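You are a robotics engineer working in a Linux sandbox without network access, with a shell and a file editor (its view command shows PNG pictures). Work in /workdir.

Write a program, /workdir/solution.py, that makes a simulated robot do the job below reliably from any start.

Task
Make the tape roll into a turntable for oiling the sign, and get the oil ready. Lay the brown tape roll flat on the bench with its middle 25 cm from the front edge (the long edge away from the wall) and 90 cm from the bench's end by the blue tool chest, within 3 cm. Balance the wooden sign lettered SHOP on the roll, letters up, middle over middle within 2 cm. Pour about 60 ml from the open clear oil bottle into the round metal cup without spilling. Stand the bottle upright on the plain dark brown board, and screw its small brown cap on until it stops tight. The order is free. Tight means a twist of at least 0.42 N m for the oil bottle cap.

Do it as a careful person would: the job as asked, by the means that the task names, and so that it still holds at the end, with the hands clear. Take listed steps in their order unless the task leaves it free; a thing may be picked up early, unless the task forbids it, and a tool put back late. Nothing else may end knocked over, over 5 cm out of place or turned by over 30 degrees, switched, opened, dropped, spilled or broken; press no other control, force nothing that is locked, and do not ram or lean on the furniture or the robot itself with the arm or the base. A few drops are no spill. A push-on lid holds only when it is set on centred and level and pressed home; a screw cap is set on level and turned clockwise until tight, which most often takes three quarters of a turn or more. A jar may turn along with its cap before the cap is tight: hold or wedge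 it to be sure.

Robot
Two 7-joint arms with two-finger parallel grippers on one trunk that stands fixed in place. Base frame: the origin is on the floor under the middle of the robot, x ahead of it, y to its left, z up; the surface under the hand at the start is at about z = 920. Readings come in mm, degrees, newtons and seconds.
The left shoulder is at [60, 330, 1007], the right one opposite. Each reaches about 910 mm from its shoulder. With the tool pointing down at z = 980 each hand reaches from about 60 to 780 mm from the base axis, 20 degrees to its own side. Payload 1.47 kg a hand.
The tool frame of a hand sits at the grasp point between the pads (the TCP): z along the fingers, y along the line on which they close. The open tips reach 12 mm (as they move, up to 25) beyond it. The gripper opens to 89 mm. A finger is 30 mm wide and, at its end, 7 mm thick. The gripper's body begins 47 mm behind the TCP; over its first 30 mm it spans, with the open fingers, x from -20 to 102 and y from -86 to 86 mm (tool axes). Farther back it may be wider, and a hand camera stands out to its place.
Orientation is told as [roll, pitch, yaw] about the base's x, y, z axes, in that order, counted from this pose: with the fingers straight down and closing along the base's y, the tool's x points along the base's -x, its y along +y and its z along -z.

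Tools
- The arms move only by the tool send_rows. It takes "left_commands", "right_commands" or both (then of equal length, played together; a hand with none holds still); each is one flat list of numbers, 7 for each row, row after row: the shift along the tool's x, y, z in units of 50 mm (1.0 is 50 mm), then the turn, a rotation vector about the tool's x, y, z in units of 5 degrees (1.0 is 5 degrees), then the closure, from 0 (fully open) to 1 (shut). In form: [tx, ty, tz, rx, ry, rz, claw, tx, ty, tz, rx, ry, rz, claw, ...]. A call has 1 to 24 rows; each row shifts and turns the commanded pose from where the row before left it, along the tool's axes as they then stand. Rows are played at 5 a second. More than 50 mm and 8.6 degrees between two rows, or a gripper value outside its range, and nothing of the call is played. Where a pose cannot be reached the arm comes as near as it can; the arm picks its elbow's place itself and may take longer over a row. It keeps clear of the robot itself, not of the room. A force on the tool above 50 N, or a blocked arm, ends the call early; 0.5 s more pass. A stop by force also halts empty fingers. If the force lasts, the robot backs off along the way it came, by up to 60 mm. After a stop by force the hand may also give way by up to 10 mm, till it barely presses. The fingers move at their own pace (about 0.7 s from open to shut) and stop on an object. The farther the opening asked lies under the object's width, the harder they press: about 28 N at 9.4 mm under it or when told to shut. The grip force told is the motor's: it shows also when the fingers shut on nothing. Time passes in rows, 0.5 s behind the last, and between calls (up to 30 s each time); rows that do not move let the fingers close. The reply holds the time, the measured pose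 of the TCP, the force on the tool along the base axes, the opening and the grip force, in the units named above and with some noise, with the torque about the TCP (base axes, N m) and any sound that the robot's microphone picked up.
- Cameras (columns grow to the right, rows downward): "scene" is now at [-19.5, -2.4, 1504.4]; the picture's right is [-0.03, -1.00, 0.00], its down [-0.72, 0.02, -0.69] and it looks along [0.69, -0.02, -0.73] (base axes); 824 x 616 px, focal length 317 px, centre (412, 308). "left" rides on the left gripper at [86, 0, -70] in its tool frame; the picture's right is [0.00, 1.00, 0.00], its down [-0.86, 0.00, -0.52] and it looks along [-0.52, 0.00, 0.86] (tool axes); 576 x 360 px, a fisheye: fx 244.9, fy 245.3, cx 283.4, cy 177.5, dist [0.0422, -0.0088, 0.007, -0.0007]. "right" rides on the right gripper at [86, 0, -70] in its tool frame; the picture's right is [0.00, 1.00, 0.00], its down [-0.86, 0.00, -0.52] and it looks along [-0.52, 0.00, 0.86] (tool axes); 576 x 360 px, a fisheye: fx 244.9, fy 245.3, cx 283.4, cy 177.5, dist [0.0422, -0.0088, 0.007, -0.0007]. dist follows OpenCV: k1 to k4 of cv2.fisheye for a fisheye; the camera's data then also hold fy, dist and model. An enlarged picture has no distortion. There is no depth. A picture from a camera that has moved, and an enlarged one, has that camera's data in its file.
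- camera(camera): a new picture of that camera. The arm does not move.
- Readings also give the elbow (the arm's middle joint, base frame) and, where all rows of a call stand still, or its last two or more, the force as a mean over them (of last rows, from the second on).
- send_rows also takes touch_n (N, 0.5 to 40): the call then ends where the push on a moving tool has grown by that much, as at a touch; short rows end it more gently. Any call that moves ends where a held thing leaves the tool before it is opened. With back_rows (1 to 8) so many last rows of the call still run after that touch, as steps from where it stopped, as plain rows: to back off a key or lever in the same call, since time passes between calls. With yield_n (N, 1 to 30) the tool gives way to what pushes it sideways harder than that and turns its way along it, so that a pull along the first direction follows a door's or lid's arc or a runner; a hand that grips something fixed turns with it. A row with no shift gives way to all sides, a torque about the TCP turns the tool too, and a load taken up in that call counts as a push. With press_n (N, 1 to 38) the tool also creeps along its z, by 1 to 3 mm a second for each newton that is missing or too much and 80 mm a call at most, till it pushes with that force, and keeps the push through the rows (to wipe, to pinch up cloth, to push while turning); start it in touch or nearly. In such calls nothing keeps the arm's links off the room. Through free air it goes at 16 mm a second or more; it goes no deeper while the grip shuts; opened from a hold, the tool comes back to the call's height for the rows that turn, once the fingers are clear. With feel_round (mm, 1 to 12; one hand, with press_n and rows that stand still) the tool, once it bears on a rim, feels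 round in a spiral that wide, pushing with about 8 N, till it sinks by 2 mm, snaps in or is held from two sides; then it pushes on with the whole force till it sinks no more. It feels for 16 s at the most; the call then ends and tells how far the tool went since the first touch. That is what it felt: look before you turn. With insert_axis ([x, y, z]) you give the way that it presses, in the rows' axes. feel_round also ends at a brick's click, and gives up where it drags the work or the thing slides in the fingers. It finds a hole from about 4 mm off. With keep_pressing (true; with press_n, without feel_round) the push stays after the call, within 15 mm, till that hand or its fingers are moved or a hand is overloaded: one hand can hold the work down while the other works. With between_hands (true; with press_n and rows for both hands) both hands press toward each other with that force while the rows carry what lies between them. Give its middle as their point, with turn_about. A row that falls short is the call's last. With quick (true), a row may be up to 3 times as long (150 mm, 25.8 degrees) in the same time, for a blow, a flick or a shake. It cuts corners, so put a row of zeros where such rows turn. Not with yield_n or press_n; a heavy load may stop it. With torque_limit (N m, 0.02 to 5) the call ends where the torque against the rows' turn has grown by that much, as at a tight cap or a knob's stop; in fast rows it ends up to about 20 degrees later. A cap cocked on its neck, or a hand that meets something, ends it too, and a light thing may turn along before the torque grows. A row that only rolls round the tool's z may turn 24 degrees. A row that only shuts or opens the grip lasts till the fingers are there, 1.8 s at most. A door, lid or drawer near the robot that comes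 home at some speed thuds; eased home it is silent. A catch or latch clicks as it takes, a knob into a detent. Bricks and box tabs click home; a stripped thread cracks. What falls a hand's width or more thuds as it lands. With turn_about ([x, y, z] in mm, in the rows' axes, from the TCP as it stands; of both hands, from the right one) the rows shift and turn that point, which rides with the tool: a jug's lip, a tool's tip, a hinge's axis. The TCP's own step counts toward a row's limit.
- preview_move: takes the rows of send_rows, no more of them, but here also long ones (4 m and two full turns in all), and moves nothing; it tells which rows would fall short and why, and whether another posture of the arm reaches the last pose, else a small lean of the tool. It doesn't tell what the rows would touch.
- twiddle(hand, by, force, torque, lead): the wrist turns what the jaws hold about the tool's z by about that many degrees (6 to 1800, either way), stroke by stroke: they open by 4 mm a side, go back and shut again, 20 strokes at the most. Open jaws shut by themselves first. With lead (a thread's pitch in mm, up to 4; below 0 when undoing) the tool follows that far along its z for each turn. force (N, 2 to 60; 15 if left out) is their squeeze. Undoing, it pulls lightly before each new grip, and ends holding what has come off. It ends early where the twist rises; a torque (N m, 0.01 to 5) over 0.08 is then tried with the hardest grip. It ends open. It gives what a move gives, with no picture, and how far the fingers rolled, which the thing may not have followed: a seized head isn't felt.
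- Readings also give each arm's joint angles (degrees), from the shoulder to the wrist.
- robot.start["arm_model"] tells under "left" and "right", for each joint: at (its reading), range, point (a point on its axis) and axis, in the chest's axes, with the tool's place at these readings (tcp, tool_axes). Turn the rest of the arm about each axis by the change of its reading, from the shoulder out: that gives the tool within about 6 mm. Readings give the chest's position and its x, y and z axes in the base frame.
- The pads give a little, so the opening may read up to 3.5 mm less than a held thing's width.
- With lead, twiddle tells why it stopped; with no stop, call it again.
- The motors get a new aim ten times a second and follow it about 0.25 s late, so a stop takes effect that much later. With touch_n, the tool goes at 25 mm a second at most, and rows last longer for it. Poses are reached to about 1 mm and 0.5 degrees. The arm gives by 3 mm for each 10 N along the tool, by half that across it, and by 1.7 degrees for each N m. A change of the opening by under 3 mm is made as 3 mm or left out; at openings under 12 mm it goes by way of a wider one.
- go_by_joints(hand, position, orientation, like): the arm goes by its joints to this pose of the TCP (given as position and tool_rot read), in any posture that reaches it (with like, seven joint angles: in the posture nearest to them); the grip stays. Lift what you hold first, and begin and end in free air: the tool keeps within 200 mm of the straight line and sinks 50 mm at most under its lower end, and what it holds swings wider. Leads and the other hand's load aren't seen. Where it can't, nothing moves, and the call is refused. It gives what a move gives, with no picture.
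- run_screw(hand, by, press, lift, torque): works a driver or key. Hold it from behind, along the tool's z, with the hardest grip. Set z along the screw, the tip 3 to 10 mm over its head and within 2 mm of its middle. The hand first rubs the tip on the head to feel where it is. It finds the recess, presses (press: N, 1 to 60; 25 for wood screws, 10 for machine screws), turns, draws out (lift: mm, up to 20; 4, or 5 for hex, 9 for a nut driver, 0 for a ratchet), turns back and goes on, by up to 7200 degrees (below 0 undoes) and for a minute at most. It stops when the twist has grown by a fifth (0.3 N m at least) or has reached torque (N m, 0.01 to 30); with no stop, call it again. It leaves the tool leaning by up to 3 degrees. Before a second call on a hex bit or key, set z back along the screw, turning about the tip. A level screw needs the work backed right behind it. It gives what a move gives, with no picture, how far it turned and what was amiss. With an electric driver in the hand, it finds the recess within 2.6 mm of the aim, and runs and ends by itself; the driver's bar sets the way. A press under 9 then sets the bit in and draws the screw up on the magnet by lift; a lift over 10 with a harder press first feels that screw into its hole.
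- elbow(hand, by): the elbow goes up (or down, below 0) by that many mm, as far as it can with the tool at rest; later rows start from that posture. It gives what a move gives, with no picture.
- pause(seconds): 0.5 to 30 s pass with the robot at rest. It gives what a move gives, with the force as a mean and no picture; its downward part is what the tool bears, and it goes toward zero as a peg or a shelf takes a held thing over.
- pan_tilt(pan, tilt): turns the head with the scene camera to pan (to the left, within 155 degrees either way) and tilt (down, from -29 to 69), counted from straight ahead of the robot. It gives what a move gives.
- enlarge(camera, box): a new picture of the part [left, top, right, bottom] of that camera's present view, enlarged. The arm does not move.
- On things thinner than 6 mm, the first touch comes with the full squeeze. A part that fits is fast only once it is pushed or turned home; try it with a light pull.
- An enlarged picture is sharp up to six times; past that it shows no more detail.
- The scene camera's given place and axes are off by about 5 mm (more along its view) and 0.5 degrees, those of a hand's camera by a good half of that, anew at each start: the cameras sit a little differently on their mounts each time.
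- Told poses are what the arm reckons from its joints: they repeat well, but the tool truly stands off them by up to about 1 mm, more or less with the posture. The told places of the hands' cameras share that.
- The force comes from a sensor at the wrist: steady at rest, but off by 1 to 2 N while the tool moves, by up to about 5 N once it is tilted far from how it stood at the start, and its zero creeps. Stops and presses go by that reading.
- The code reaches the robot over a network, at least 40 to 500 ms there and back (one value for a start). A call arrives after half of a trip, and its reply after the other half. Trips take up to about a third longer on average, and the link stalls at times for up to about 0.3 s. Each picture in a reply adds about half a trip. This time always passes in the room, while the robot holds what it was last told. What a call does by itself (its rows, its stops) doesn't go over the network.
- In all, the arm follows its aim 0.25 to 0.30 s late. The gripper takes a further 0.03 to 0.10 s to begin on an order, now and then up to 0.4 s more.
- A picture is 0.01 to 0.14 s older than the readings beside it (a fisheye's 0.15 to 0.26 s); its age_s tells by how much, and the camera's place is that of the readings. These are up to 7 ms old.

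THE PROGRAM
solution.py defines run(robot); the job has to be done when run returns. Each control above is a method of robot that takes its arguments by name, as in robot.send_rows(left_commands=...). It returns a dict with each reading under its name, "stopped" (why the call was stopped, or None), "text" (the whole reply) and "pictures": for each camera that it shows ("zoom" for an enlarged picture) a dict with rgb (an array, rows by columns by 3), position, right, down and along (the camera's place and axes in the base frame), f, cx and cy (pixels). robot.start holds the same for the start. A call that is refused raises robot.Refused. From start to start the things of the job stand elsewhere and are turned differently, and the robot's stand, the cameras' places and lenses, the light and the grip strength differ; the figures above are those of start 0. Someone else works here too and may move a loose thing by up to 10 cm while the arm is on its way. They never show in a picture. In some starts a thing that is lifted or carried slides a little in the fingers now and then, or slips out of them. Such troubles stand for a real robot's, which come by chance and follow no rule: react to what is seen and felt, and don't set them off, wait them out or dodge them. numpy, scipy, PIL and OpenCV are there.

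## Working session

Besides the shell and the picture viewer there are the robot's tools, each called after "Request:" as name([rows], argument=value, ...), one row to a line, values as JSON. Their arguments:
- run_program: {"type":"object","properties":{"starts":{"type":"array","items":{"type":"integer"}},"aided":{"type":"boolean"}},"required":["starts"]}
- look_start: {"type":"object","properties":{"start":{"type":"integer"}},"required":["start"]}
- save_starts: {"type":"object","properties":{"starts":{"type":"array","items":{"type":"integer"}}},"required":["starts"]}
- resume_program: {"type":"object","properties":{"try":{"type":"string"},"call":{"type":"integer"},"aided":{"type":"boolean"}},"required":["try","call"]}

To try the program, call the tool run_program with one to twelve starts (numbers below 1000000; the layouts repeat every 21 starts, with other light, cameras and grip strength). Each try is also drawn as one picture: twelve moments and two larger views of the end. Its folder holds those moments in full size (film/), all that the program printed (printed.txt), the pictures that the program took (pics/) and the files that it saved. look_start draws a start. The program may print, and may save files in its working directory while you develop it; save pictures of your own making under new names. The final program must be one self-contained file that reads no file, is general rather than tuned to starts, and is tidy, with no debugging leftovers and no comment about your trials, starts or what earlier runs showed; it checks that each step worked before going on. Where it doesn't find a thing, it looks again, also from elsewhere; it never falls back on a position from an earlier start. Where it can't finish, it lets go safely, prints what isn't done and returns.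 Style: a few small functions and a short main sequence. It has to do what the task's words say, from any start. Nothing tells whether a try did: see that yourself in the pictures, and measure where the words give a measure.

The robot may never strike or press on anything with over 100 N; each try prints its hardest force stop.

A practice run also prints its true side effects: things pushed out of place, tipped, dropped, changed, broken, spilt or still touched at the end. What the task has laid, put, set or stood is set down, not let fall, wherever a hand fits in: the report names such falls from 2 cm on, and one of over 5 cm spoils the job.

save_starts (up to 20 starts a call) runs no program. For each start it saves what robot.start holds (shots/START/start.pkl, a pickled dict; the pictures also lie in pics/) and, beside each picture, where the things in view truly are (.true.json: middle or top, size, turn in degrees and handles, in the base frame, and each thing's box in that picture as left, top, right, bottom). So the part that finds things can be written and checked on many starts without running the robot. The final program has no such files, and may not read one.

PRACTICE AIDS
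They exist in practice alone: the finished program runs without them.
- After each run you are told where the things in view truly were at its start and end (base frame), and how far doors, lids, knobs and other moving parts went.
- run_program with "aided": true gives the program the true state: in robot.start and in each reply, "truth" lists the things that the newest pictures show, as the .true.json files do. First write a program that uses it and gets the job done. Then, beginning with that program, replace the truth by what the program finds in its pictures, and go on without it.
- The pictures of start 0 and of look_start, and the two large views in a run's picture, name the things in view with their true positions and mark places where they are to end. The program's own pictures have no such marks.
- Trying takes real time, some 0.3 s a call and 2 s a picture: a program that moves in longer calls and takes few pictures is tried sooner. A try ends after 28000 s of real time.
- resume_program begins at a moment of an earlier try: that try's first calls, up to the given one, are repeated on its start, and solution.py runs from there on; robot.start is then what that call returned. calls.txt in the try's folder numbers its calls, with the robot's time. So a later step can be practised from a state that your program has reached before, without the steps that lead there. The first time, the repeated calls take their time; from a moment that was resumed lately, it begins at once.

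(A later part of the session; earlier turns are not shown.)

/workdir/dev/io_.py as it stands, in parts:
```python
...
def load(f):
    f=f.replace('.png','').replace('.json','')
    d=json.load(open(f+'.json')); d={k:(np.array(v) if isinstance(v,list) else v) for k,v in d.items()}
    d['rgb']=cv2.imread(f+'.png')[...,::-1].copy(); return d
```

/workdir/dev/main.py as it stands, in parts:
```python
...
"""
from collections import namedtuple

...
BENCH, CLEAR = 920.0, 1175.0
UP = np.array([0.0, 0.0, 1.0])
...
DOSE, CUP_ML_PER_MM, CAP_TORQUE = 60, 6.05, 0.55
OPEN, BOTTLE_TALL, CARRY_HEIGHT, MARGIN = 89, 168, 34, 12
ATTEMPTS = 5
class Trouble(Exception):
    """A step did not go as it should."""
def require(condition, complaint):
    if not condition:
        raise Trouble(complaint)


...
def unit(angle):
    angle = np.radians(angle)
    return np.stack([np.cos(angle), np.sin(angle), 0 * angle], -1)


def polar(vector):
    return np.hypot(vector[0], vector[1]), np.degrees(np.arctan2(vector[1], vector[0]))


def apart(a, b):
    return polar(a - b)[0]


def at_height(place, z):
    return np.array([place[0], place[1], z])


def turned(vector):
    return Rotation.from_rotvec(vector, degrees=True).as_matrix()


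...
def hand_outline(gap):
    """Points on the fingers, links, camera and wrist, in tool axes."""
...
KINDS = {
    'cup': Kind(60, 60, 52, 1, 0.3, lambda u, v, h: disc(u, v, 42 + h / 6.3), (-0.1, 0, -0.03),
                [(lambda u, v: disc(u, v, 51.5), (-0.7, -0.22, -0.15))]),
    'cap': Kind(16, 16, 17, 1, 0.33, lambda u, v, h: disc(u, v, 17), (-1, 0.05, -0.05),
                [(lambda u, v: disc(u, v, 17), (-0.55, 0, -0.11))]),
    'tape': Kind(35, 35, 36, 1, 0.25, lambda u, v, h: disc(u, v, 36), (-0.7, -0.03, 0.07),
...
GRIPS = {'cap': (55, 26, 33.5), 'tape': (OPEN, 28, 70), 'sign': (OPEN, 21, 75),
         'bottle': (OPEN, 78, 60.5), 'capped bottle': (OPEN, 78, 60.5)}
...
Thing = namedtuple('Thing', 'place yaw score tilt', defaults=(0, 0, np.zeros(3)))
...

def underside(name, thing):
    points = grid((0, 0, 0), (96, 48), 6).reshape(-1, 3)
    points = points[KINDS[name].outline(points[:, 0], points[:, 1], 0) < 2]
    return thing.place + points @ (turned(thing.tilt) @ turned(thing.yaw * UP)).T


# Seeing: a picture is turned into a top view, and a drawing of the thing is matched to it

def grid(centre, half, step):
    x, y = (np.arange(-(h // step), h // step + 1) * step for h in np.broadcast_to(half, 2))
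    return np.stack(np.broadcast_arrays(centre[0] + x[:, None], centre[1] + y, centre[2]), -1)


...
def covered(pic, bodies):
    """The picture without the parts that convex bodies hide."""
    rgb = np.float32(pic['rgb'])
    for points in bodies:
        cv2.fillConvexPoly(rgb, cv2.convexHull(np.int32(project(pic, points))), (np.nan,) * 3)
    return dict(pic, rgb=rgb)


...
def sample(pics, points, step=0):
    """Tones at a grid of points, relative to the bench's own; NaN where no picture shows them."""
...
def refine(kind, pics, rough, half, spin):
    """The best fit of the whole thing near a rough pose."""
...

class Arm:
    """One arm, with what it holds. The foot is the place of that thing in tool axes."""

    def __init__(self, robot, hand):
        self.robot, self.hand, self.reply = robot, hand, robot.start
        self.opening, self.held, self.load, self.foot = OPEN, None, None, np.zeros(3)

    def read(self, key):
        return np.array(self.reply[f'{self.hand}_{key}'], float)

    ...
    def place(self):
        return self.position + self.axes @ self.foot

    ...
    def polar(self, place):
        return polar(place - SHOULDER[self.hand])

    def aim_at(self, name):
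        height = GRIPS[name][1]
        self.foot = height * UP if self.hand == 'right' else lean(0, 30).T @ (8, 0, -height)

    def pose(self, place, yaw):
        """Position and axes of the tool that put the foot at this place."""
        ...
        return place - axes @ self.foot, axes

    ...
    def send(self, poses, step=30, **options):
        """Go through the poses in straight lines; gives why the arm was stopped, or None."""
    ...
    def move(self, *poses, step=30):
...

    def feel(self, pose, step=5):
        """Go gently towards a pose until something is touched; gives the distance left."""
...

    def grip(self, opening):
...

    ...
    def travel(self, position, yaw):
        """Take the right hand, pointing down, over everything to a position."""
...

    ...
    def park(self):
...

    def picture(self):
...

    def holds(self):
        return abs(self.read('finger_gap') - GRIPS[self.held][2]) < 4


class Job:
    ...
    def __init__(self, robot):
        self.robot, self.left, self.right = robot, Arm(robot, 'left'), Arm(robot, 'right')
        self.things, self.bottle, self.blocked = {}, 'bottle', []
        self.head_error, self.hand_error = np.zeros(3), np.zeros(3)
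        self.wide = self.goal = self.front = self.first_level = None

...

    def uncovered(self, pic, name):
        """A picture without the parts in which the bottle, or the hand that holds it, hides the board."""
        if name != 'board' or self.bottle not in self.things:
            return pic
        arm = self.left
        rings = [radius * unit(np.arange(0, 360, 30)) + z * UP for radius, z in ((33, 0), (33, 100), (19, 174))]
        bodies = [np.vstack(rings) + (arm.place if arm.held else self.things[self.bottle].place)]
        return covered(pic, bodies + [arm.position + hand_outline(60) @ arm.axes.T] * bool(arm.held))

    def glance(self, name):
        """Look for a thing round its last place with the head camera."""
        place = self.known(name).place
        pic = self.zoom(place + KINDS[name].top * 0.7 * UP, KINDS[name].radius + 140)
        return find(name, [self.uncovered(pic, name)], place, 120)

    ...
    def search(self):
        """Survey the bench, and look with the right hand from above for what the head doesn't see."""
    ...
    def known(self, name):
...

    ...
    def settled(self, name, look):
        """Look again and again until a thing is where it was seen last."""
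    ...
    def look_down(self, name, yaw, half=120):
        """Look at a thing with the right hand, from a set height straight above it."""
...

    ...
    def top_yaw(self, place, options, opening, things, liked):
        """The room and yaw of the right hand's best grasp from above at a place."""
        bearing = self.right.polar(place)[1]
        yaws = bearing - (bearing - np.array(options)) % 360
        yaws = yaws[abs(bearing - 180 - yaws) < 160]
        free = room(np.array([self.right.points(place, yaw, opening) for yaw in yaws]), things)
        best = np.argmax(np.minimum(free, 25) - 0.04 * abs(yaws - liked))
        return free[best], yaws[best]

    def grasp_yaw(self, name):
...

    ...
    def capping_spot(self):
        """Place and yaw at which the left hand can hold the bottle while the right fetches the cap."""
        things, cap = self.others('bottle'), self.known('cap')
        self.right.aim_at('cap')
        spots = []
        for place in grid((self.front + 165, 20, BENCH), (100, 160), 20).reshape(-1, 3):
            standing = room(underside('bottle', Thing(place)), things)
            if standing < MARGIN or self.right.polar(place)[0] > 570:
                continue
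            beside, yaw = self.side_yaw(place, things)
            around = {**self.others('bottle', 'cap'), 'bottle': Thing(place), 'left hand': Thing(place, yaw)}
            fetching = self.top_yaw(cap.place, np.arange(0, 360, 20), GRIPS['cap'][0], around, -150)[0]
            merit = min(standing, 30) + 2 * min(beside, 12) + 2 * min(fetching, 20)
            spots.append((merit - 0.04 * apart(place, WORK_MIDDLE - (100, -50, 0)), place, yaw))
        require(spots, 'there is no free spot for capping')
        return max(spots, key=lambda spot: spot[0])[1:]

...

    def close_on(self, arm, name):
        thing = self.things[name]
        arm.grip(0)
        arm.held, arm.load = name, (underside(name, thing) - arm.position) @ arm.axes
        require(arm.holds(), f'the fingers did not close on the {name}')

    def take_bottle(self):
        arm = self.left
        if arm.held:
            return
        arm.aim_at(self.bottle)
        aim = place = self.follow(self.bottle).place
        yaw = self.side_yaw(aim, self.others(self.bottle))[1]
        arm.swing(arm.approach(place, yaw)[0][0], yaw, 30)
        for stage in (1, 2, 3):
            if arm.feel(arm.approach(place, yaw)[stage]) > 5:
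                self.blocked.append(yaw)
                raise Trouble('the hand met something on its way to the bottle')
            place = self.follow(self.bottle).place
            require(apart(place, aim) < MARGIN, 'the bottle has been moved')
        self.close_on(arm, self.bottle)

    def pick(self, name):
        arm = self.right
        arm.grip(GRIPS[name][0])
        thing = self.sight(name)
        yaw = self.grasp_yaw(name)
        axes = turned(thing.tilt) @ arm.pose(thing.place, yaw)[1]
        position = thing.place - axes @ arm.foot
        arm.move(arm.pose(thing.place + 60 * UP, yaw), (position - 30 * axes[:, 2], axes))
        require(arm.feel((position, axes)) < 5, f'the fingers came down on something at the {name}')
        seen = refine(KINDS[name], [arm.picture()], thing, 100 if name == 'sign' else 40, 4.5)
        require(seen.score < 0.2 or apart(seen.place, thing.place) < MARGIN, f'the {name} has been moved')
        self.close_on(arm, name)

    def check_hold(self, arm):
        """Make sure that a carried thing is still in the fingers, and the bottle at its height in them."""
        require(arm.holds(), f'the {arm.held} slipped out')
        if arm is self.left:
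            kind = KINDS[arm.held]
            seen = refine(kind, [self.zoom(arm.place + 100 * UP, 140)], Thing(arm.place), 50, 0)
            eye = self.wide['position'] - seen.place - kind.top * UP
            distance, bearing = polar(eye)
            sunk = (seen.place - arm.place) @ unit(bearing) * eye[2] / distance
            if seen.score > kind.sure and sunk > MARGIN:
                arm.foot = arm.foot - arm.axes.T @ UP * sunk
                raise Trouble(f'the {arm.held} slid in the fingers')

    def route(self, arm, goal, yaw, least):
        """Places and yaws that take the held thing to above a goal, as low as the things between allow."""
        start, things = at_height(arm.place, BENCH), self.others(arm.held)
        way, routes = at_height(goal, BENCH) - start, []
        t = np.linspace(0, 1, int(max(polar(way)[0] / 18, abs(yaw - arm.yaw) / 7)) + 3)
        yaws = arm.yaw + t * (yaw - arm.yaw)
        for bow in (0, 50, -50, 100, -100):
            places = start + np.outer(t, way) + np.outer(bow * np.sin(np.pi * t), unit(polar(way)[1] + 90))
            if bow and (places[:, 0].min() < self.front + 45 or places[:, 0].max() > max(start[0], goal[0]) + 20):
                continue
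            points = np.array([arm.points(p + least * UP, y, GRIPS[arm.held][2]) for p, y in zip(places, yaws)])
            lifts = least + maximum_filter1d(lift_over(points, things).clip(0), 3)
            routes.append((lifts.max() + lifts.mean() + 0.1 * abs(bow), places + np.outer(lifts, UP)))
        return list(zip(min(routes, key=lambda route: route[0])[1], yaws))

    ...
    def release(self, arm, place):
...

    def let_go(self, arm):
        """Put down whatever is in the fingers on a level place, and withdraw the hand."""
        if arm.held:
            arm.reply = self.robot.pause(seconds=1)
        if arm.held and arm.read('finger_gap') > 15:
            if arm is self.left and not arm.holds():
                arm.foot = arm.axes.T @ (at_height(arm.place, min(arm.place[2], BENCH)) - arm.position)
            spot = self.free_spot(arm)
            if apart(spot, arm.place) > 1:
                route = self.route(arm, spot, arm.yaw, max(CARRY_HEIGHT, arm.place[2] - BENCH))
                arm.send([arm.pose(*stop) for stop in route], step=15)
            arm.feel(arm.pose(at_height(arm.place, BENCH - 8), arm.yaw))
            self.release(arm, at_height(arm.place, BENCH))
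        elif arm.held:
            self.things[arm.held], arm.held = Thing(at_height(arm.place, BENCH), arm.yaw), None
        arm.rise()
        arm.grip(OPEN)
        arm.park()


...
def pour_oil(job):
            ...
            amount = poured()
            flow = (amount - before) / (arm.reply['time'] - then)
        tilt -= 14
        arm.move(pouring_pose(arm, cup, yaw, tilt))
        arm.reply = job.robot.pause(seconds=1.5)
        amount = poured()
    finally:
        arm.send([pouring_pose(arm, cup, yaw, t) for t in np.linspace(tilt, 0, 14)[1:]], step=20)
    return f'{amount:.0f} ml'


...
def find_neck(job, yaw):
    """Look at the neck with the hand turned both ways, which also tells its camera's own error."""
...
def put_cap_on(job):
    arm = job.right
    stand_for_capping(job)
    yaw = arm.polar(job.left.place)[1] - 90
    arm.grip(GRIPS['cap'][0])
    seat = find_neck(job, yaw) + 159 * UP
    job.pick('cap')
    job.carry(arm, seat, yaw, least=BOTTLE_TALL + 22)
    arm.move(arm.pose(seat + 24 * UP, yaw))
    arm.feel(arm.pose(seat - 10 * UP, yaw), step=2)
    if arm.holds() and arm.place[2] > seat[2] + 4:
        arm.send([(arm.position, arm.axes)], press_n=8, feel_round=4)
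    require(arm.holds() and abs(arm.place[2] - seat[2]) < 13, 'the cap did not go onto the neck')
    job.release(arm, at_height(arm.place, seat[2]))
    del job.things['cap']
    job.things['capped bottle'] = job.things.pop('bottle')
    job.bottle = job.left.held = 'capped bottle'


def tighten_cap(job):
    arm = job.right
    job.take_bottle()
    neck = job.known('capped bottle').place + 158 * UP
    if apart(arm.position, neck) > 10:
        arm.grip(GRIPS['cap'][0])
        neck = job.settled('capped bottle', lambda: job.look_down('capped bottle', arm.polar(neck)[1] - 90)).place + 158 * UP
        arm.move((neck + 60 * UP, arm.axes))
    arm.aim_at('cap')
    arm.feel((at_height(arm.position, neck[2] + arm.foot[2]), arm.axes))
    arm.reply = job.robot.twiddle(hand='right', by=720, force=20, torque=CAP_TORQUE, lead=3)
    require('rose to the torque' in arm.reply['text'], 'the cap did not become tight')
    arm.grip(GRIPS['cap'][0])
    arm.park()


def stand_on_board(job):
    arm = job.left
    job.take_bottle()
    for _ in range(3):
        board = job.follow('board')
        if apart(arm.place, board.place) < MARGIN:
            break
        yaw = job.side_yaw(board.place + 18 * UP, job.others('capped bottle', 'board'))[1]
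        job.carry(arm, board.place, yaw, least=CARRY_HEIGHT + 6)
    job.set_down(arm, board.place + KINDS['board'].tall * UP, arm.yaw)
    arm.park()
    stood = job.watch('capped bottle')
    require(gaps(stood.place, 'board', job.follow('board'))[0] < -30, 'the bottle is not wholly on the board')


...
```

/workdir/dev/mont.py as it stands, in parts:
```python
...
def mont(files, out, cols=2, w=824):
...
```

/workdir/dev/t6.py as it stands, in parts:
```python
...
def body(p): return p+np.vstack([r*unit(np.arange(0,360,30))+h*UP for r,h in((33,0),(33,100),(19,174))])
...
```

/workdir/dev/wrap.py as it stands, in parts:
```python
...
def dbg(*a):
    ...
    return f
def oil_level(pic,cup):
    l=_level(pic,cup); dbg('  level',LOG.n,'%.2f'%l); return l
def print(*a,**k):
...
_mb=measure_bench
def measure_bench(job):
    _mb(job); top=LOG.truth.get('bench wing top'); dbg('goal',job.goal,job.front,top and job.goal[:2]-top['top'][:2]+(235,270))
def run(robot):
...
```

```bash
cd /workdir/dev && cat > t8.py <<'E'
import sys,glob,pickle,time; sys.path.insert(0,'/workdir/dev')
from main import *; from mont import mont
np.set_printoptions(precision=2,suppress=True,linewidth=200)
def bands(pic,place,yaw):
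    h=np.arange(-45,100.); wall=place+31*unit(yaw+180+np.linspace(-55,55,24))+h[:,None,None]*UP
    v=sample([pic],wall)
    return v, np.nan_to_num(gaussian_filter1d(v*(1,2,2),1.5,axis=0,order=1)).clip(-.05,.05)
ims=[]
for f in sorted(glob.glob('/workdir/runs/012_*/data.pkl')):
    D=pickle.load(open(f,'rb')); v,R=bands(D[0]['left'],D[0]['place'],D[0]['yaw']); print(f[14:25],D[0]['force'])
    for d in D:
        v,C=bands(d['left'],d['place'],d['yaw'])
        ims.append(np.uint8(np.clip(np.nan_to_num(v[::-1])*(80,200,200)+128,0,255)))
        a=R[42:]; sc=cv2.matchTemplate(np.float32(C),np.float32(a),cv2.TM_CCORR_NORMED).ravel()[::-1]
        t=d['truth'][0]; true=d['place'][2]+84-t['centre'][2]
        pic=d['head']; k=KINDS['bottle']; t0=time.time()
        hs=[refine(k,[pic],Thing(d['place']-s*UP),7,0).score for s in (0,12,24,36)]
        print('  ',d['tag'],'true %.0f'%true,'left',sc.argmax(),'%.2f at0 %.2f'%(sc.max(),sc[:8].max()),'head',np.array(hs),'f',d['force'][2],d['gap'],'%.1fs'%(time.time()-t0))
mont([cv2.resize(i,(72,145)) for i in ims],'/tmp/m.png',18,72)
E
python t8.py
```

```text
012_start1/ [-0.9 -0.5  1.6]
   ref true -0 left 0 1.00 at0 1.00 head [0.32 0.19 0.1  0.09] f 1.6 61.1 2.1s
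   up true -0 left 1 0.65 at0 0.65 head [0.33 0.17 0.09 0.09] f -0.8 61.1 2.4s
   turned true -1 left 0 0.70 at0 0.70 head [0.34 0.17 0.09 0.07] f -0.7 61.1 2.1s
   up true 9 left 10 0.70 at0 0.39 head [0.17 0.32 0.16 0.11] f -0.3 61.1 2.3s
   turned true 9 left 10 0.70 at0 0.36 head [0.19 0.33 0.15 0.1 ] f -0.6 61.1 2.3s
   up true 20 left 19 0.55 at0 0.15 head [0.12 0.21 0.32 0.13] f -0.3 61.1 2.1s
   turned true 20 left 19 0.59 at0 0.09 head [0.14 0.22 0.34 0.13] f -0.7 61.1 2.5s
   up true 31 left 29 0.39 at0 0.14 head [0.07 0.1  0.19 0.28] f -0.4 60.3 2.1s
   turned true 32 left 30 0.46 at0 0.09 head [0.11 0.12 0.21 0.33] f -0.4 60.3 2.5s
012_start10 [-0.6  0.3  2.7]
   ref true 1 left 0 1.00 at0 1.00 head [0.29 0.32 0.11 0.1 ] f 2.7 60.1 1.4s
   up true 1 left 0 0.59 at0 0.59 head [0.29 0.3  0.12 0.11] f -2.2 60.1 1.8s
   turned true -0 left 0 0.50 at0 0.50 head [0.29 0.3  0.1  0.1 ] f -2.2 60.1 2.2s
   up true 11 left 9 0.51 at0 0.47 head [0.12 0.3  0.26 0.12] f -1.8 60.1 2.1s
   turned true 11 left 9 0.45 at0 0.38 head [0.13 0.28 0.27 0.1 ] f -1.9 60.1 2.0s
   up true 21 left 19 0.37 at0 0.20 head [0.11 0.16 0.29 0.22] f -2.2 60.1 1.8s
   turned true 21 left 18 0.37 at0 0.14 head [0.12 0.13 0.29 0.2 ] f -1.9 60.1 2.0s
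   up true 33 left 31 0.20 at0 0.12 head [0.04 0.13 0.17 0.29] f -2.0 59.5 1.9s
   turned true 33 left 30 0.20 at0 0.07 head [0.09 0.13 0.15 0.28] f -2.2 59.5 2.2s
012_start4/ [-0.3 -0.2  0.2]
   ref true 0 left 0 1.00 at0 1.00 head [0.36 0.35 0.13 0.09] f 0.2 59.3 1.2s
   up true 0 left 1 0.69 at0 0.69 head [0.35 0.35 0.14 0.08] f -1.9 59.3 1.3s
   turned true 3 left 1 0.48 at0 0.48 head [0.35 0.32 0.12 0.1 ] f -1.7 59.3 1.2s
   up true 10 left 6 0.40 at0 0.40 head [0.21 0.35 0.38 0.14] f -1.4 59.5 1.3s
   turned true 10 left 6 0.36 at0 0.36 head [0.22 0.33 0.3  0.13] f -2.2 59.5 1.4s
   up true 20 left 13 0.25 at0 0.14 head [0.17 0.31 0.37 0.27] f -2.1 59.3 1.3s
   turned true 20 left 15 0.29 at0 0.08 head [0.16 0.28 0.35 0.27] f -2.2 59.3 1.4s
   up true 32 left 24 0.31 at0 0.10 head [0.12 0.16 0.22 0.34] f -2.1 59.3 1.3s
   turned true 31 left 25 0.27 at0 0.08 head [0.11 0.16 0.3  0.34] f -2.3 59.3 1.5s
012_start6/ [ 0.1  0.3 -0.3]
   ref true -0 left 0 1.00 at0 1.00 head [0.26 0.18 0.1  0.11] f -0.3 60.9 2.4s
   up true -0 left 1 0.53 at0 0.53 head [0.27 0.17 0.1  0.09] f -2.8 60.9 2.6s
   turned true -0 left 1 0.41 at0 0.41 head [0.27 0.18 0.1  0.08] f -2.5 60.9 2.3s
   up true 10 left 10 0.45 at0 0.28 head [0.14 0.28 0.15 0.11] f -2.0 60.9 2.1s
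   turned true 9 left 8 0.38 at0 0.37 head [0.14 0.28 0.15 0.1 ] f -2.6 60.9 2.2s
   up true 20 left 17 0.38 at0 0.18 head [0.13 0.18 0.28 0.14] f -2.6 60.9 2.3s
   turned true 19 left 17 0.33 at0 0.15 head [0.13 0.19 0.29 0.13] f -2.7 60.9 2.6s
   up true 31 left 30 0.25 at0 0.12 head [0.08 0.14 0.18 0.29] f -2.3 60.1 2.3s
   turned true 32 left 28 0.31 at0 0.13 head [0.07 0.12 0.18 0.3 ] f -2.7 60.1 2.7s
012_start7/ [-0.4  0.8 -0.1]
   ref true -0 left 0 1.00 at0 1.00 head [0.31 0.15 0.11 0.1 ] f -0.1 59.6 2.0s
   up true -0 left 0 0.74 at0 0.74 head [0.32 0.15 0.11 0.08] f -2.3 59.6 2.3s
   turned true -0 left 0 0.76 at0 0.76 head [0.31 0.14 0.11 0.07] f -2.3 59.6 2.4s
   up true 10 left 10 0.70 at0 0.32 head [0.24 0.32 0.12 0.11] f -2.2 59.6 1.9s
   turned true 11 left 10 0.68 at0 0.37 head [0.21 0.31 0.13 0.11] f -2.2 59.6 2.8s
   up true 20 left 20 0.66 at0 0.16 head [0.15 0.25 0.32 0.1 ] f -2.3 59.6 2.5s
   turned true 20 left 20 0.63 at0 0.11 head [0.12 0.25 0.32 0.11] f -2.4 59.6 2.7s
   up true 31 left 32 0.59 at0 0.13 head [0.11 0.15 0.26 0.32] f -2.1 59.6 2.2s
   turned true 72 left 7 0.16 at0 0.16 head [0.05 0.06 0.05 0.09] f 0.9 52.0 2.3s
```

View /tmp/m.png

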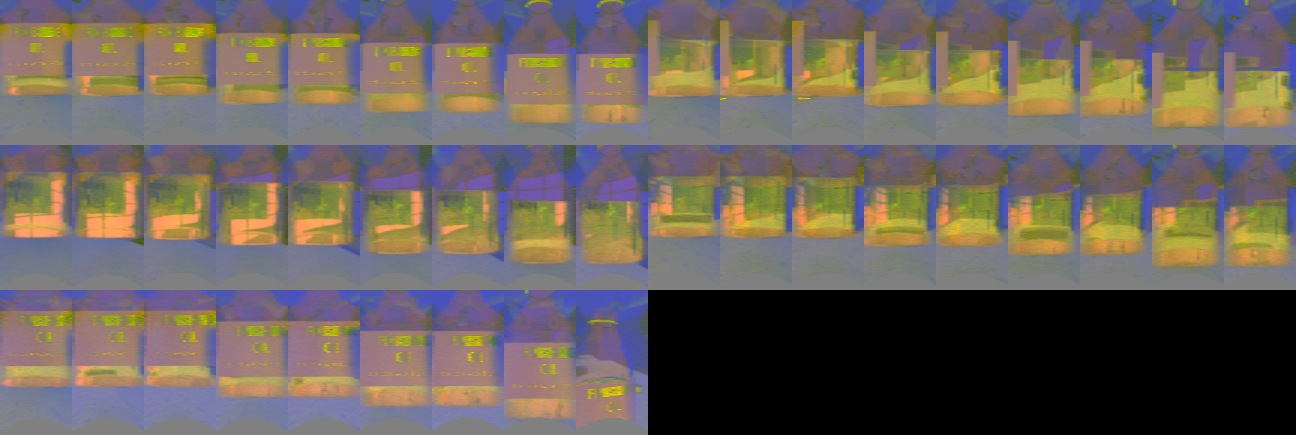

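```bash
cd /workdir && for r in runs/011_*; do echo -n "${r:9}: "; grep -A0 -B1 "refine" $r/debug.txt | grep -A1 "send r" | grep refine | awk '{$1="";$3=""; printf "%s |", $0}'; echo; done; grep -h "went since" runs/011*/debug.txt | sed 's/.*went since the first touch/W/' | cut -c1-110; grep -h "rolled" runs/011*/debug.txt | sed 's/.*fingers rolled/R/' | cut -c1-100
```

```text
start0:  156  [ 1.8 -1.1 -0. ] 0.26 | 211  [ 19.8 -19.4 -0. ] 0.06 | 230  [-0.4 1.9 0. ] 0.40 |
start12:  134  [-0.6 1.1 0. ] 0.35 | 225  [-1.5 -0.3 0. ] 0.40 | 244  [-1.5 -1.5 0. ] 0.42 |
start14:  138  [ 4.4 -4.7 -0. ] 0.26 | 192  [ 1.8 5.3 -0. ] 0.41 |
start16:  178  [-0.5 2.2 0. ] 0.26 | 229  [-1.2 -1.8 -0. ] 0.26 | 260  [ 0. -3. 0.] 0.38 |
start2:  142  [-0.6 -1.1 -0. ] 0.29 | 190  [18.7 39.4 0. ] 0.12 | 207  [ 0.6 -1.1 0. ] 0.43 | 228  [ 0.4 -0.3 0. ] 0.42 |
start3:  148  [ 0.5 -1.3 -0. ] 0.26 | 202  [0.4 1.7 0. ] 0.47 |
start5:  136  [-2.6 0.1 0. ] 0.43 | 182  [ 2.5 -0.4 0. ] 0.51 | 206  [ 1.5 3. -0. ] 0.51 |
start9:  180  [1.1 0.3 0. ] 0.31 | 236  [-0.6 -0.7 0. ] 0.29 | 259  [-0. -2.8 -0. ] 0.28 |
W: [2.8, -2.1, -9.1]', 'stopped in row 1 (right hand): it sank and bears again, or is held from two sides; the
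W: [2.5, -1.3, -9.3]', 'stopped in row 1 (right hand): it sank and bears again, or is held from two sides; the
W: [0.3, -2.7, -9.5]', 'stopped in row 1 (right hand): it sank and bears again, or is held from two sides; the
W: [2.0, -1.4, -9.3]', 'stopped in row 1 (right hand): it sank and bears again, or is held from two sides; the
W: [-0.1, -3.7, -9.2]', 'stopped in row 1 (right hand): it sank and bears again, or is held from two sides; th
W: [-0.2, 0.0, 0.0]']
W: [0.4, -2.5, -9.4]', 'stopped in row 1 (right hand): it sank and bears again, or is held from two sides; the
R: 252.0', 'strokes: 4', 'stopped: the twist at the wrist rose to the torque asked for']
R: 252.0', 'strokes: 4', 'stopped: the twist at the wrist rose to the torque asked for']
R: 252.0', 'strokes: 4', 'stopped: the twist at the wrist rose to the torque asked for']
R: 253.0', 'strokes: 4', 'stopped: the twist at the wrist rose to the torque asked for']
R: 253.0', 'strokes: 4', 'stopped: the twist at the wrist rose to the torque asked for']
R: 243.0', 'strokes: 4', 'stopped: the twist at the wrist rose to the torque asked for']
R: 244.0', 'strokes: 4', 'stopped: the twist at the wrist rose to the torque asked for']
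R: 264.0', 'strokes: 4', 'stopped: the twist at the wrist rose to the torque asked for']
```

```bash
cd /workdir && cat > dev/capstat.py <<'E'
import sys,glob,re,numpy as np
for f in sorted(glob.glob(f'/workdir/runs/{sys.argv[1]}_*/debug.txt')):
    L=open(f).read().split('\n')
    idx=[i for i,l in enumerate(L) if 'put_cap_on done' in l]
    if not idx: continue
    print(f[14:26]); seg=L[:idx[0]]
    for l in [l for l in seg if 'bottle hand' in l][-2:]+[l for l in seg if 'cap hand' in l][-1:]+[l for l in seg if 'T finishing' in l][-1:]: print('   ',re.sub(r'\s+',' ',l)[:90])
    for l in seg[-6:-1]: print('   ',re.sub(r'\s+',' ',l)[:100])
E
python dev/capstat.py 011 | head -64
```

```text
011_start0/d
     F 144 bottle hand [441.4 32.2 920. ] -4.5 0.28 err [ 2.4 -0.8] 0.7s
     F 148 bottle hand [436.4 32.9 920. ] -4.5 0.30 err [-2.6 -0.1] 0.7s
     F 153 cap hand [451.5 -60.8 920. ] -4.5 0.33 err [ 1.5 -0.8] 0.2s
     T finishing oil bottle [439.0, 33.0, 1004.0] -11.0 1
     170 send r 238.5 [438.3 31.8 1129.0] [0.0 0.1 -46.0] [0.0 0.1 -0.3] 33.2 [ 40 11 5 76 -1 92 -90] e 
     T oil bottle cap [438.0, 33.0, 1096.0] 114.0 0
     171 send r 241.2 [438.4 32.5 1113.8] [0.0 0.1 -46.0] [-0.5 0.4 0.4] 33.2 [ 40 10 5 80 -1 90 -90] e 
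     T oil bottle cap [441.0, 31.0, 1087.0] 114.0 1
     172 send r 249.0 [441.3 30.4 1104.7] [-0.2 0.2 -45.9] [-0.6 0.9 0.4] 33.2 [ 39 10 5 82 -1 88 -90] e
011_start12/
     F 122 bottle hand [432.4 37.2 920. ] -4.5 0.30 err [1.4 0.2] 0.7s
     F 126 bottle hand [429.8 36.1 920. ] -4.5 0.31 err [-1.2 -0.9] 0.7s
     F 131 cap hand [399.5 -59. 920. ] -4.5 0.48 err [-0.5 1. ] 0.2s
     T finishing oil bottle [432.0, 37.0, 1004.0] 162.0 1
     143 send r 201.8 [431.1 37.1 1129.0] [0.5 -0.1 -45.3] [0.6 -0.4 0.7] 33.6 [ 39 10 6 78 -1 92 -89] e
     T oil bottle cap [430.0, 38.0, 1096.0] 15.0 0
     144 send r 204.7 [431.2 36.9 1114.5] [-0.3 -0.1 -44.9] [0.6 -0.4 0.5] 33.6 [ 39 10 7 80 -1 90 -90] 
     T oil bottle cap [432.0, 37.0, 1087.0] 15.0 0
     145 send r 212.4 [433.8 35.7 1105.3] [-0.5 0.5 -44.9] [0.5 -0.3 0.8] 33.6 [ 38 10 7 82 -1 89 -90] e
011_start14/
     F 120 bottle hand [450.4 35.7 920. ] -4.5 0.29 err [ 6.4 -2.3] 0.6s
     F 124 bottle hand [438.2 42.3 920. ] -4.5 0.35 err [-5.8 4.3] 0.7s
     F 135 cap hand [454.9 -63.7 920. ] -4.5 0.34 err [ 4.9 -3.7] 0.2s
     T finishing oil bottle [444.0, 38.0, 1004.0] 134.0 0
     151 send r 216.6 [444.1 38.3 1129.4] [0.0 -0.1 -46.0] [0.2 0.3 0.0] 33.2 [ 39 13 5 74 -1 93 -89] e 
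     T oil bottle cap [444.0, 40.0, 1096.0] 104.0 1
     152 send r 219.4 [444.6 38.9 1114.3] [0.2 0.3 -46.5] [0.1 0.2 0.6] 33.2 [ 39 12 6 77 -1 90 -89] e 1
     T oil bottle cap [444.0, 37.0, 1087.0] 104.0 0
     153 send r 225.6 [444.9 36.5 1104.8] [0.0 0.0 -46.5] [0.3 0.8 0.1] 33.2 [ 39 12 6 80 -1 89 -89] e 1
011_start16/
     F 166 bottle hand [457. 60. 920.] -4.5 0.30 err [-1. 2.] 0.7s
     F 170 bottle hand [458.3 57.2 920. ] -4.5 0.36 err [ 0.3 -0.8] 0.7s
     F 175 cap hand [349.4 -7.9 920. ] -4.5 0.35 err [-0.6 2.1] 0.2s
     T finishing oil bottle [457.0, 59.0, 1004.0] 175.0 0
     192 send r 389.7 [457.8 58.5 1128.5] [0.3 0.2 -45.5] [0.1 0.2 0.1] 33.6 [ 37 19 10 66 -3 95 -88] e 
     T oil bottle cap [457.0, 60.0, 1096.0] 124.0 0
     193 send r 392.9 [458.1 59.0 1113.9] [0.3 0.2 -45.6] [0.2 0.4 0.8] 33.6 [ 37 18 10 70 -3 92 -88] e 
     T oil bottle cap [459.0, 58.0, 1087.0] 124.0 0
     194 send r 401.7 [459.9 57.6 1104.5] [-0.3 0.4 -45.5] [0.0 0.3 1.0] 33.6 [ 36 18 10 71 -3 91 -89] e
011_start2/d
     F 128 bottle hand [428.4 79.8 920. ] -4.5 0.31 err [ 1.4 -3.2] 0.7s
     F 132 bottle hand [427.8 82.1 920. ] -4.5 0.27 err [ 0.8 -0.9] 0.6s
     F 139 cap hand [399.9 -12.1 920. ] -4.5 0.33 err [-0.1 -2.1] 0.2s
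     T finishing oil bottle [428.0, 82.0, 1004.0] 111.0 0
     155 send r 227.7 [427.8 81.5 1135.8] [0.0 0.1 -41.6] [0.1 0.4 0.2] 33.3 [ 41 19 10 65 -3 96 -88] e 
     T oil bottle cap [426.0, 82.0, 1111.0] 132.0 2
     156 send r 228.8 [428.0 80.6 1128.8] [0.0 0.1 -41.7] [0.2 0.2 0.3] 33.3 [ 41 18 10 67 -3 95 -88] e 
     T oil bottle cap [426.0, 83.0, 1087.0] 132.0 1
     157 send r 232.6 [427.9 81.2 1104.2] [0.2 0.0 -41.7] [0.3 -0.1 0.7] 33.3 [ 40 16 10 74 -3 90 -88] e
011_start3/d
     F 136 bottle hand [437.5 38.2 920. ] -4.5 0.30 err [0.5 0.2] 0.7s
     F 140 bottle hand [434.4 38.3 920. ] -4.5 0.34 err [-2.6 0.3] 0.7s
     F 145 cap hand [450. -59.7 920. ] -4.5 0.37 err [-0. 0.3] 0.2s
     T finishing oil bottle [436.0, 38.0, 1004.0] -35.0 1
     163 send r 227.1 [436.1 38.3 1129.0] [-0.2 0.0 -45.6] [0.3 -0.2 0.1] 33.6 [ 40 12 5 75 -1 93 -89] e
     T oil bottle cap [436.0, 40.0, 1096.0] 144.0 0
     164 send r 229.9 [436.3 39.0 1114.0] [0.0 -0.1 -45.6] [0.4 -0.1 0.3] 33.6 [ 40 11 6 79 -1 90 -89] e
     T oil bottle cap [436.0, 36.0, 1087.0] 144.0 1
     165 send r 238.3 [436.2 35.1 1104.6] [0.6 -0.1 -45.7] [1.1 0.9 0.8] 33.6 [ 39 10 6 83 -1 87 -89] e 
011_start5/d
     F 124 bottle hand [443.7 -5.3 920. ] -4.5 0.28 err [ 0.7 -4.3] 0.7s
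     F 128 bottle hand [440.6 1.8 920. ] -4.5 0.36 err [-1.4 2.8] 0.6s
     F 133 cap hand [346.2 -60.2 920. ] -4.5 0.43 err [-3.8 -0.2] 0.2s
```

```bash
cd /workdir && grep -B7 -A7 "\[-0.2, 0.0, 0.0\]" runs/011*/debug.txt | sed 's/runs.011_//; s/debug.txt//; s/  */ /g' | cut -c1-210
```

```text
start5/- T oil bottle cap [442.0, -1.0, 1118.0] -159.0 0
start5/- 142 send r 187.8 [442.6 -1.4 1136.3] [-0.1 0.2 -49.2] [0.1 -0.2 -0.4] 33.2 [ 46 7 -6 80 1 93 -91] e 1291 
start5/- T oil bottle cap [441.0, -2.0, 1111.0] -159.0 0
start5/- 143 send r 188.6 [441.5 -2.1 1128.9] [-0.1 0.2 -49.2] [0.2 0.1 0.0] 33.2 [ 46 7 -6 82 1 91 -91] e 1292 
start5/- T oil bottle cap [442.0, -2.0, 1096.0] -159.0 0
start5/- 144 send r 191.2 [441.8 -2.0 1113.5] [0.2 -0.1 -49.2] [0.0 -0.1 0.0] 33.2 [ 46 6 -5 86 0 88 -90] e 1293 ["stopped in row 10 (right hand): the force on the tool changed by as much as was asked; the comm
start5/- T oil bottle cap [442.0, -1.0, 1087.0] -159.0 0
start5/: 145 send r 209.1 [442.2 -1.2 1104.7] [0.7 -0.1 -49.3] [0.7 1.7 9.1] 33.2 [ 44 5 -4 88 0 86 -90] e 1294 ['the right tool went since the first touch: [-0.2, 0.0, 0.0]']
start5/- 146 send r 210.7 [442.2 -1.1 1104.7] [0.7 0.0 -49.3] [-0.2 -0.1 0.1] 54.2 [ 44 5 -4 88 0 86 -90] e 1294 
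start5/-# 146 put_cap_on done 
start5/- 147 send r 211.6 [441.2 -2.8 1097.9] [0.0 -0.1 -49.3] [0.2 -0.1 0.2] 54.2 [ 44 5 -4 89 0 86 -90] e 1294 
start5/- T oil bottle cap [442.0, -1.0, 1084.0] -59.0 0
start5/- 148 twid r 237.3 [441.5 -1.5 1096.2] [0.1 0.0 -134.9] [-0.1 -0.1 -0.1] 50.0 [39 5 2 89 0 85 -4] e 1294 ['fingers rolled: 244.0', 'strokes: 4', 'stopped: the twist at the wrist rose to the torque asked 
start5/- 149 send r 238.3 [441.4 -1.5 1096.2] [0.1 0.0 -134.9] [-0.1 -0.2 -0.3] 54.9 [39 5 2 89 0 85 -4] e 1294 
start5/- 150 send r 239.8 [441.8 -1.7 1174.7] [0.1 0.0 -134.9] [0.2 0.2 -0.4] 54.9 [ 39 10 2 70 0 100 -4] e 1285 
```

```bash
cd /workdir/dev && cat > ed.py <<'E'
s=open('/workdir/dev/main.py').read()
def rep(a,b):
    global s
    assert s.count(a)>=1,a
    s=s.replace(a,b)
def between(a,b,new):
    global s
    i=s.index(a); j=s.index(b,i); s=s[:i]+new+s[j:]
def save():
    open('/workdir/dev/main.py','w').write(s)
    open('/workdir/solution.py','w').write(s+open('/workdir/dev/wrap.py').read())
    compile(s,'main','exec')
E
python - <<'E'
from ed import *
between("def underside(name, thing):","# Seeing:",'''def body(name, thing, heights=(0,)):
    """Points that fill a thing at some heights over its underside."""
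    points = np.vstack([grid((0, 0, height), (96, 54), 6).reshape(-1, 3) for height in heights])
    points = points[KINDS[name].outline(*points.T) < 2]
    return thing.place + points @ (turned(thing.tilt) @ turned(thing.yaw * UP)).T


''')
rep("underside(name, thing)","body(name, thing)")
rep("underside('bottle', Thing(place))","body('bottle', Thing(place))")
between("    def uncovered(self","    def glance(self",'''    def uncovered(self, pic, name):
        """For the low board, a picture without what the taller things and the left hand hide."""
        if name != 'board':
            return pic
        arm, things = self.left, {tall: self.things[tall] for tall in ('cup', self.bottle) if tall in self.things}
        hand = []
        if arm.held:
            things[arm.held], hand = Thing(arm.place), [arm.position + hand_outline(60) @ arm.axes.T]
        bodies = [body(tall, thing, np.linspace(0, KINDS[tall].tall, 6)) for tall, thing in things.items()]
        return covered(pic, bodies + hand)

''')
rep('''class Arm:
''','''def bottle_bands(pic, place, yaw):
    """The level edges on the bottle's near side, mm by mm from 45 under its base."""
    wall = place + 31 * unit(yaw + 180 + np.linspace(-55, 55, 24)) + np.arange(-45, 100)[:, None, None] * UP
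    rise = gaussian_filter1d(sample([pic], wall) * (1, 2, 2), 1.5, axis=0, order=1)
    return np.float32(np.nan_to_num(rise).clip(-0.05, 0.05))


class Arm:
''')
rep("""    def holds(self):""","""    def bands(self):
        return bottle_bands(self.picture(), self.place, self.yaw)

    def holds(self):""")
rep("self.wide = self.goal = self.front = self.first_level = None","self.wide = self.goal = self.front = self.first_level = self.bands = self.unloaded = None")
between("    def close_on(self","    def take_bottle",'''    def close_on(self, arm, name):
        unloaded = arm.read('ft_force')[2]
        arm.grip(0)
        arm.held, arm.load = name, (body(name, self.things[name]) - arm.position) @ arm.axes
        require(arm.holds(), f'the fingers did not close on the {name}')
        if arm is self.left:
            self.bands, self.unloaded = arm.bands(), unloaded

''')
between("        if arm is self.left:\n            kind = KINDS[arm.held]","    def route(self",'''        if arm is self.left:
            sunk = cv2.matchTemplate(arm.bands(), self.bands[42:], cv2.TM_CCORR_NORMED)[::-1].argmax()
            if sunk > 9 or arm.read('ft_force')[2] > self.unloaded - 0.3:
                arm.foot = arm.foot - arm.axes.T @ UP * sunk
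                raise Trouble(f'the {arm.held} slid in the fingers')

''')
rep("""        yaw = self.grasp_yaw(name)
        axes =""","""        yaw = self.grasp_yaw(name)
        arm.travel(thing.place + (KINDS[name].top + 75) * UP, yaw)
        axes =""")
rep("abs(bearing - 180 - yaws) < 160","abs(bearing - 180 - yaws) < 145")
rep("at_height(arm.place, BENCH - 8)","at_height(arm.place, BENCH - 30)")
rep("""    return f'{amount:.0f} ml'""","""    job.bands = arm.bands()
    return f'{amount:.0f} ml'""")
between("    if arm.holds() and arm.place[2] > seat[2] + 4:","    job.release(arm, at_height(arm.place, seat[2]))",'''    require(arm.holds(), 'the cap slipped out')
    touched = arm.place[2]
    if touched > seat[2] + 4:
        felt = arm.send([(arm.position, arm.axes)], press_n=8, feel_round=5) or ''
        require(touched - arm.place[2] > 5 or 'two sides' in felt, 'the cap did not go onto the neck')
    require(arm.holds() and abs(arm.place[2] - seat[2]) < 15, 'the cap is not on the neck')
''')
between("def tighten_cap(job):","def stand_on_board",'''def tighten_cap(job):
    arm, name = job.right, 'capped bottle'
    job.take_bottle()
    arm.aim_at('cap')
    if apart(arm.position, job.left.place) > 10:
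        arm.grip(GRIPS['cap'][0])
        job.settled(name, lambda: job.look_down(name, arm.polar(job.left.place)[1] - 90))
        arm.move(arm.pose(job.known(name).place + 190 * UP, arm.yaw))
    require(arm.feel(arm.pose(at_height(arm.place, BENCH + SEAT - 1), arm.yaw)) < 5, 'the fingers met the cap')
    arm.reply = job.robot.twiddle(hand='right', by=720, force=20, torque=CAP_TORQUE, lead=3)
    require('rose to the torque' in arm.reply['text'], 'the cap did not become tight')
    if abs(float(re.search(r'rolled: *(\\S+)', arm.reply['text']).group(1))) < 120:
        arm.reply = job.robot.twiddle(hand='right', by=-200, force=30, lead=-3)
        raise Trouble('the cap stopped too early, and has been turned back')
    arm.grip(GRIPS['cap'][0])
    arm.park()


''')
rep("seat = find_neck(job, yaw) + 159 * UP","seat = find_neck(job, yaw) + SEAT * UP")
rep("OPEN, BOTTLE_TALL, CARRY_HEIGHT, MARGIN = 89, 168, 34, 12","OPEN, BOTTLE_TALL, SEAT, CARRY_HEIGHT, MARGIN = 89, 168, 159, 34, 12")
rep("from collections import","import re\nfrom collections import")
save()
E
python - <<'E'
w=open('/workdir/dev/wrap.py').read()
w=w.replace("def oil_level(pic,cup):","""_bb=bottle_bands; _ref=[]
def bottle_bands(pic,place,yaw):
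    b=_bb(pic,place,yaw)
    if JOB.bands is not None:
        sc=cv2.matchTemplate(b,JOB.bands[42:],cv2.TM_CCORR_NORMED)[::-1].ravel(); t=LOG.truth.get('finishing oil bottle')
        dbg('  F',LOG.n,'sunk',sc.argmax(),'%.2f'%sc.max(),'at0 %.2f'%sc[:10].max(),'far %.2f'%sc[10:].max(),'true',t and round(place[2]+84-t['centre'][2]),'df %.1f'%(JOB.left.read('ft_force')[2]-JOB.unloaded))
    return b
def oil_level(pic,cup):""",1)
w=w.replace("    _mb(job);","    global JOB; JOB=job\n    _mb(job);")
open('/workdir/dev/wrap.py','w').write(w)
E
python -c "
from ed import *
save()"; cd ..; python -c "import solution"
```

```text
(no output)
```

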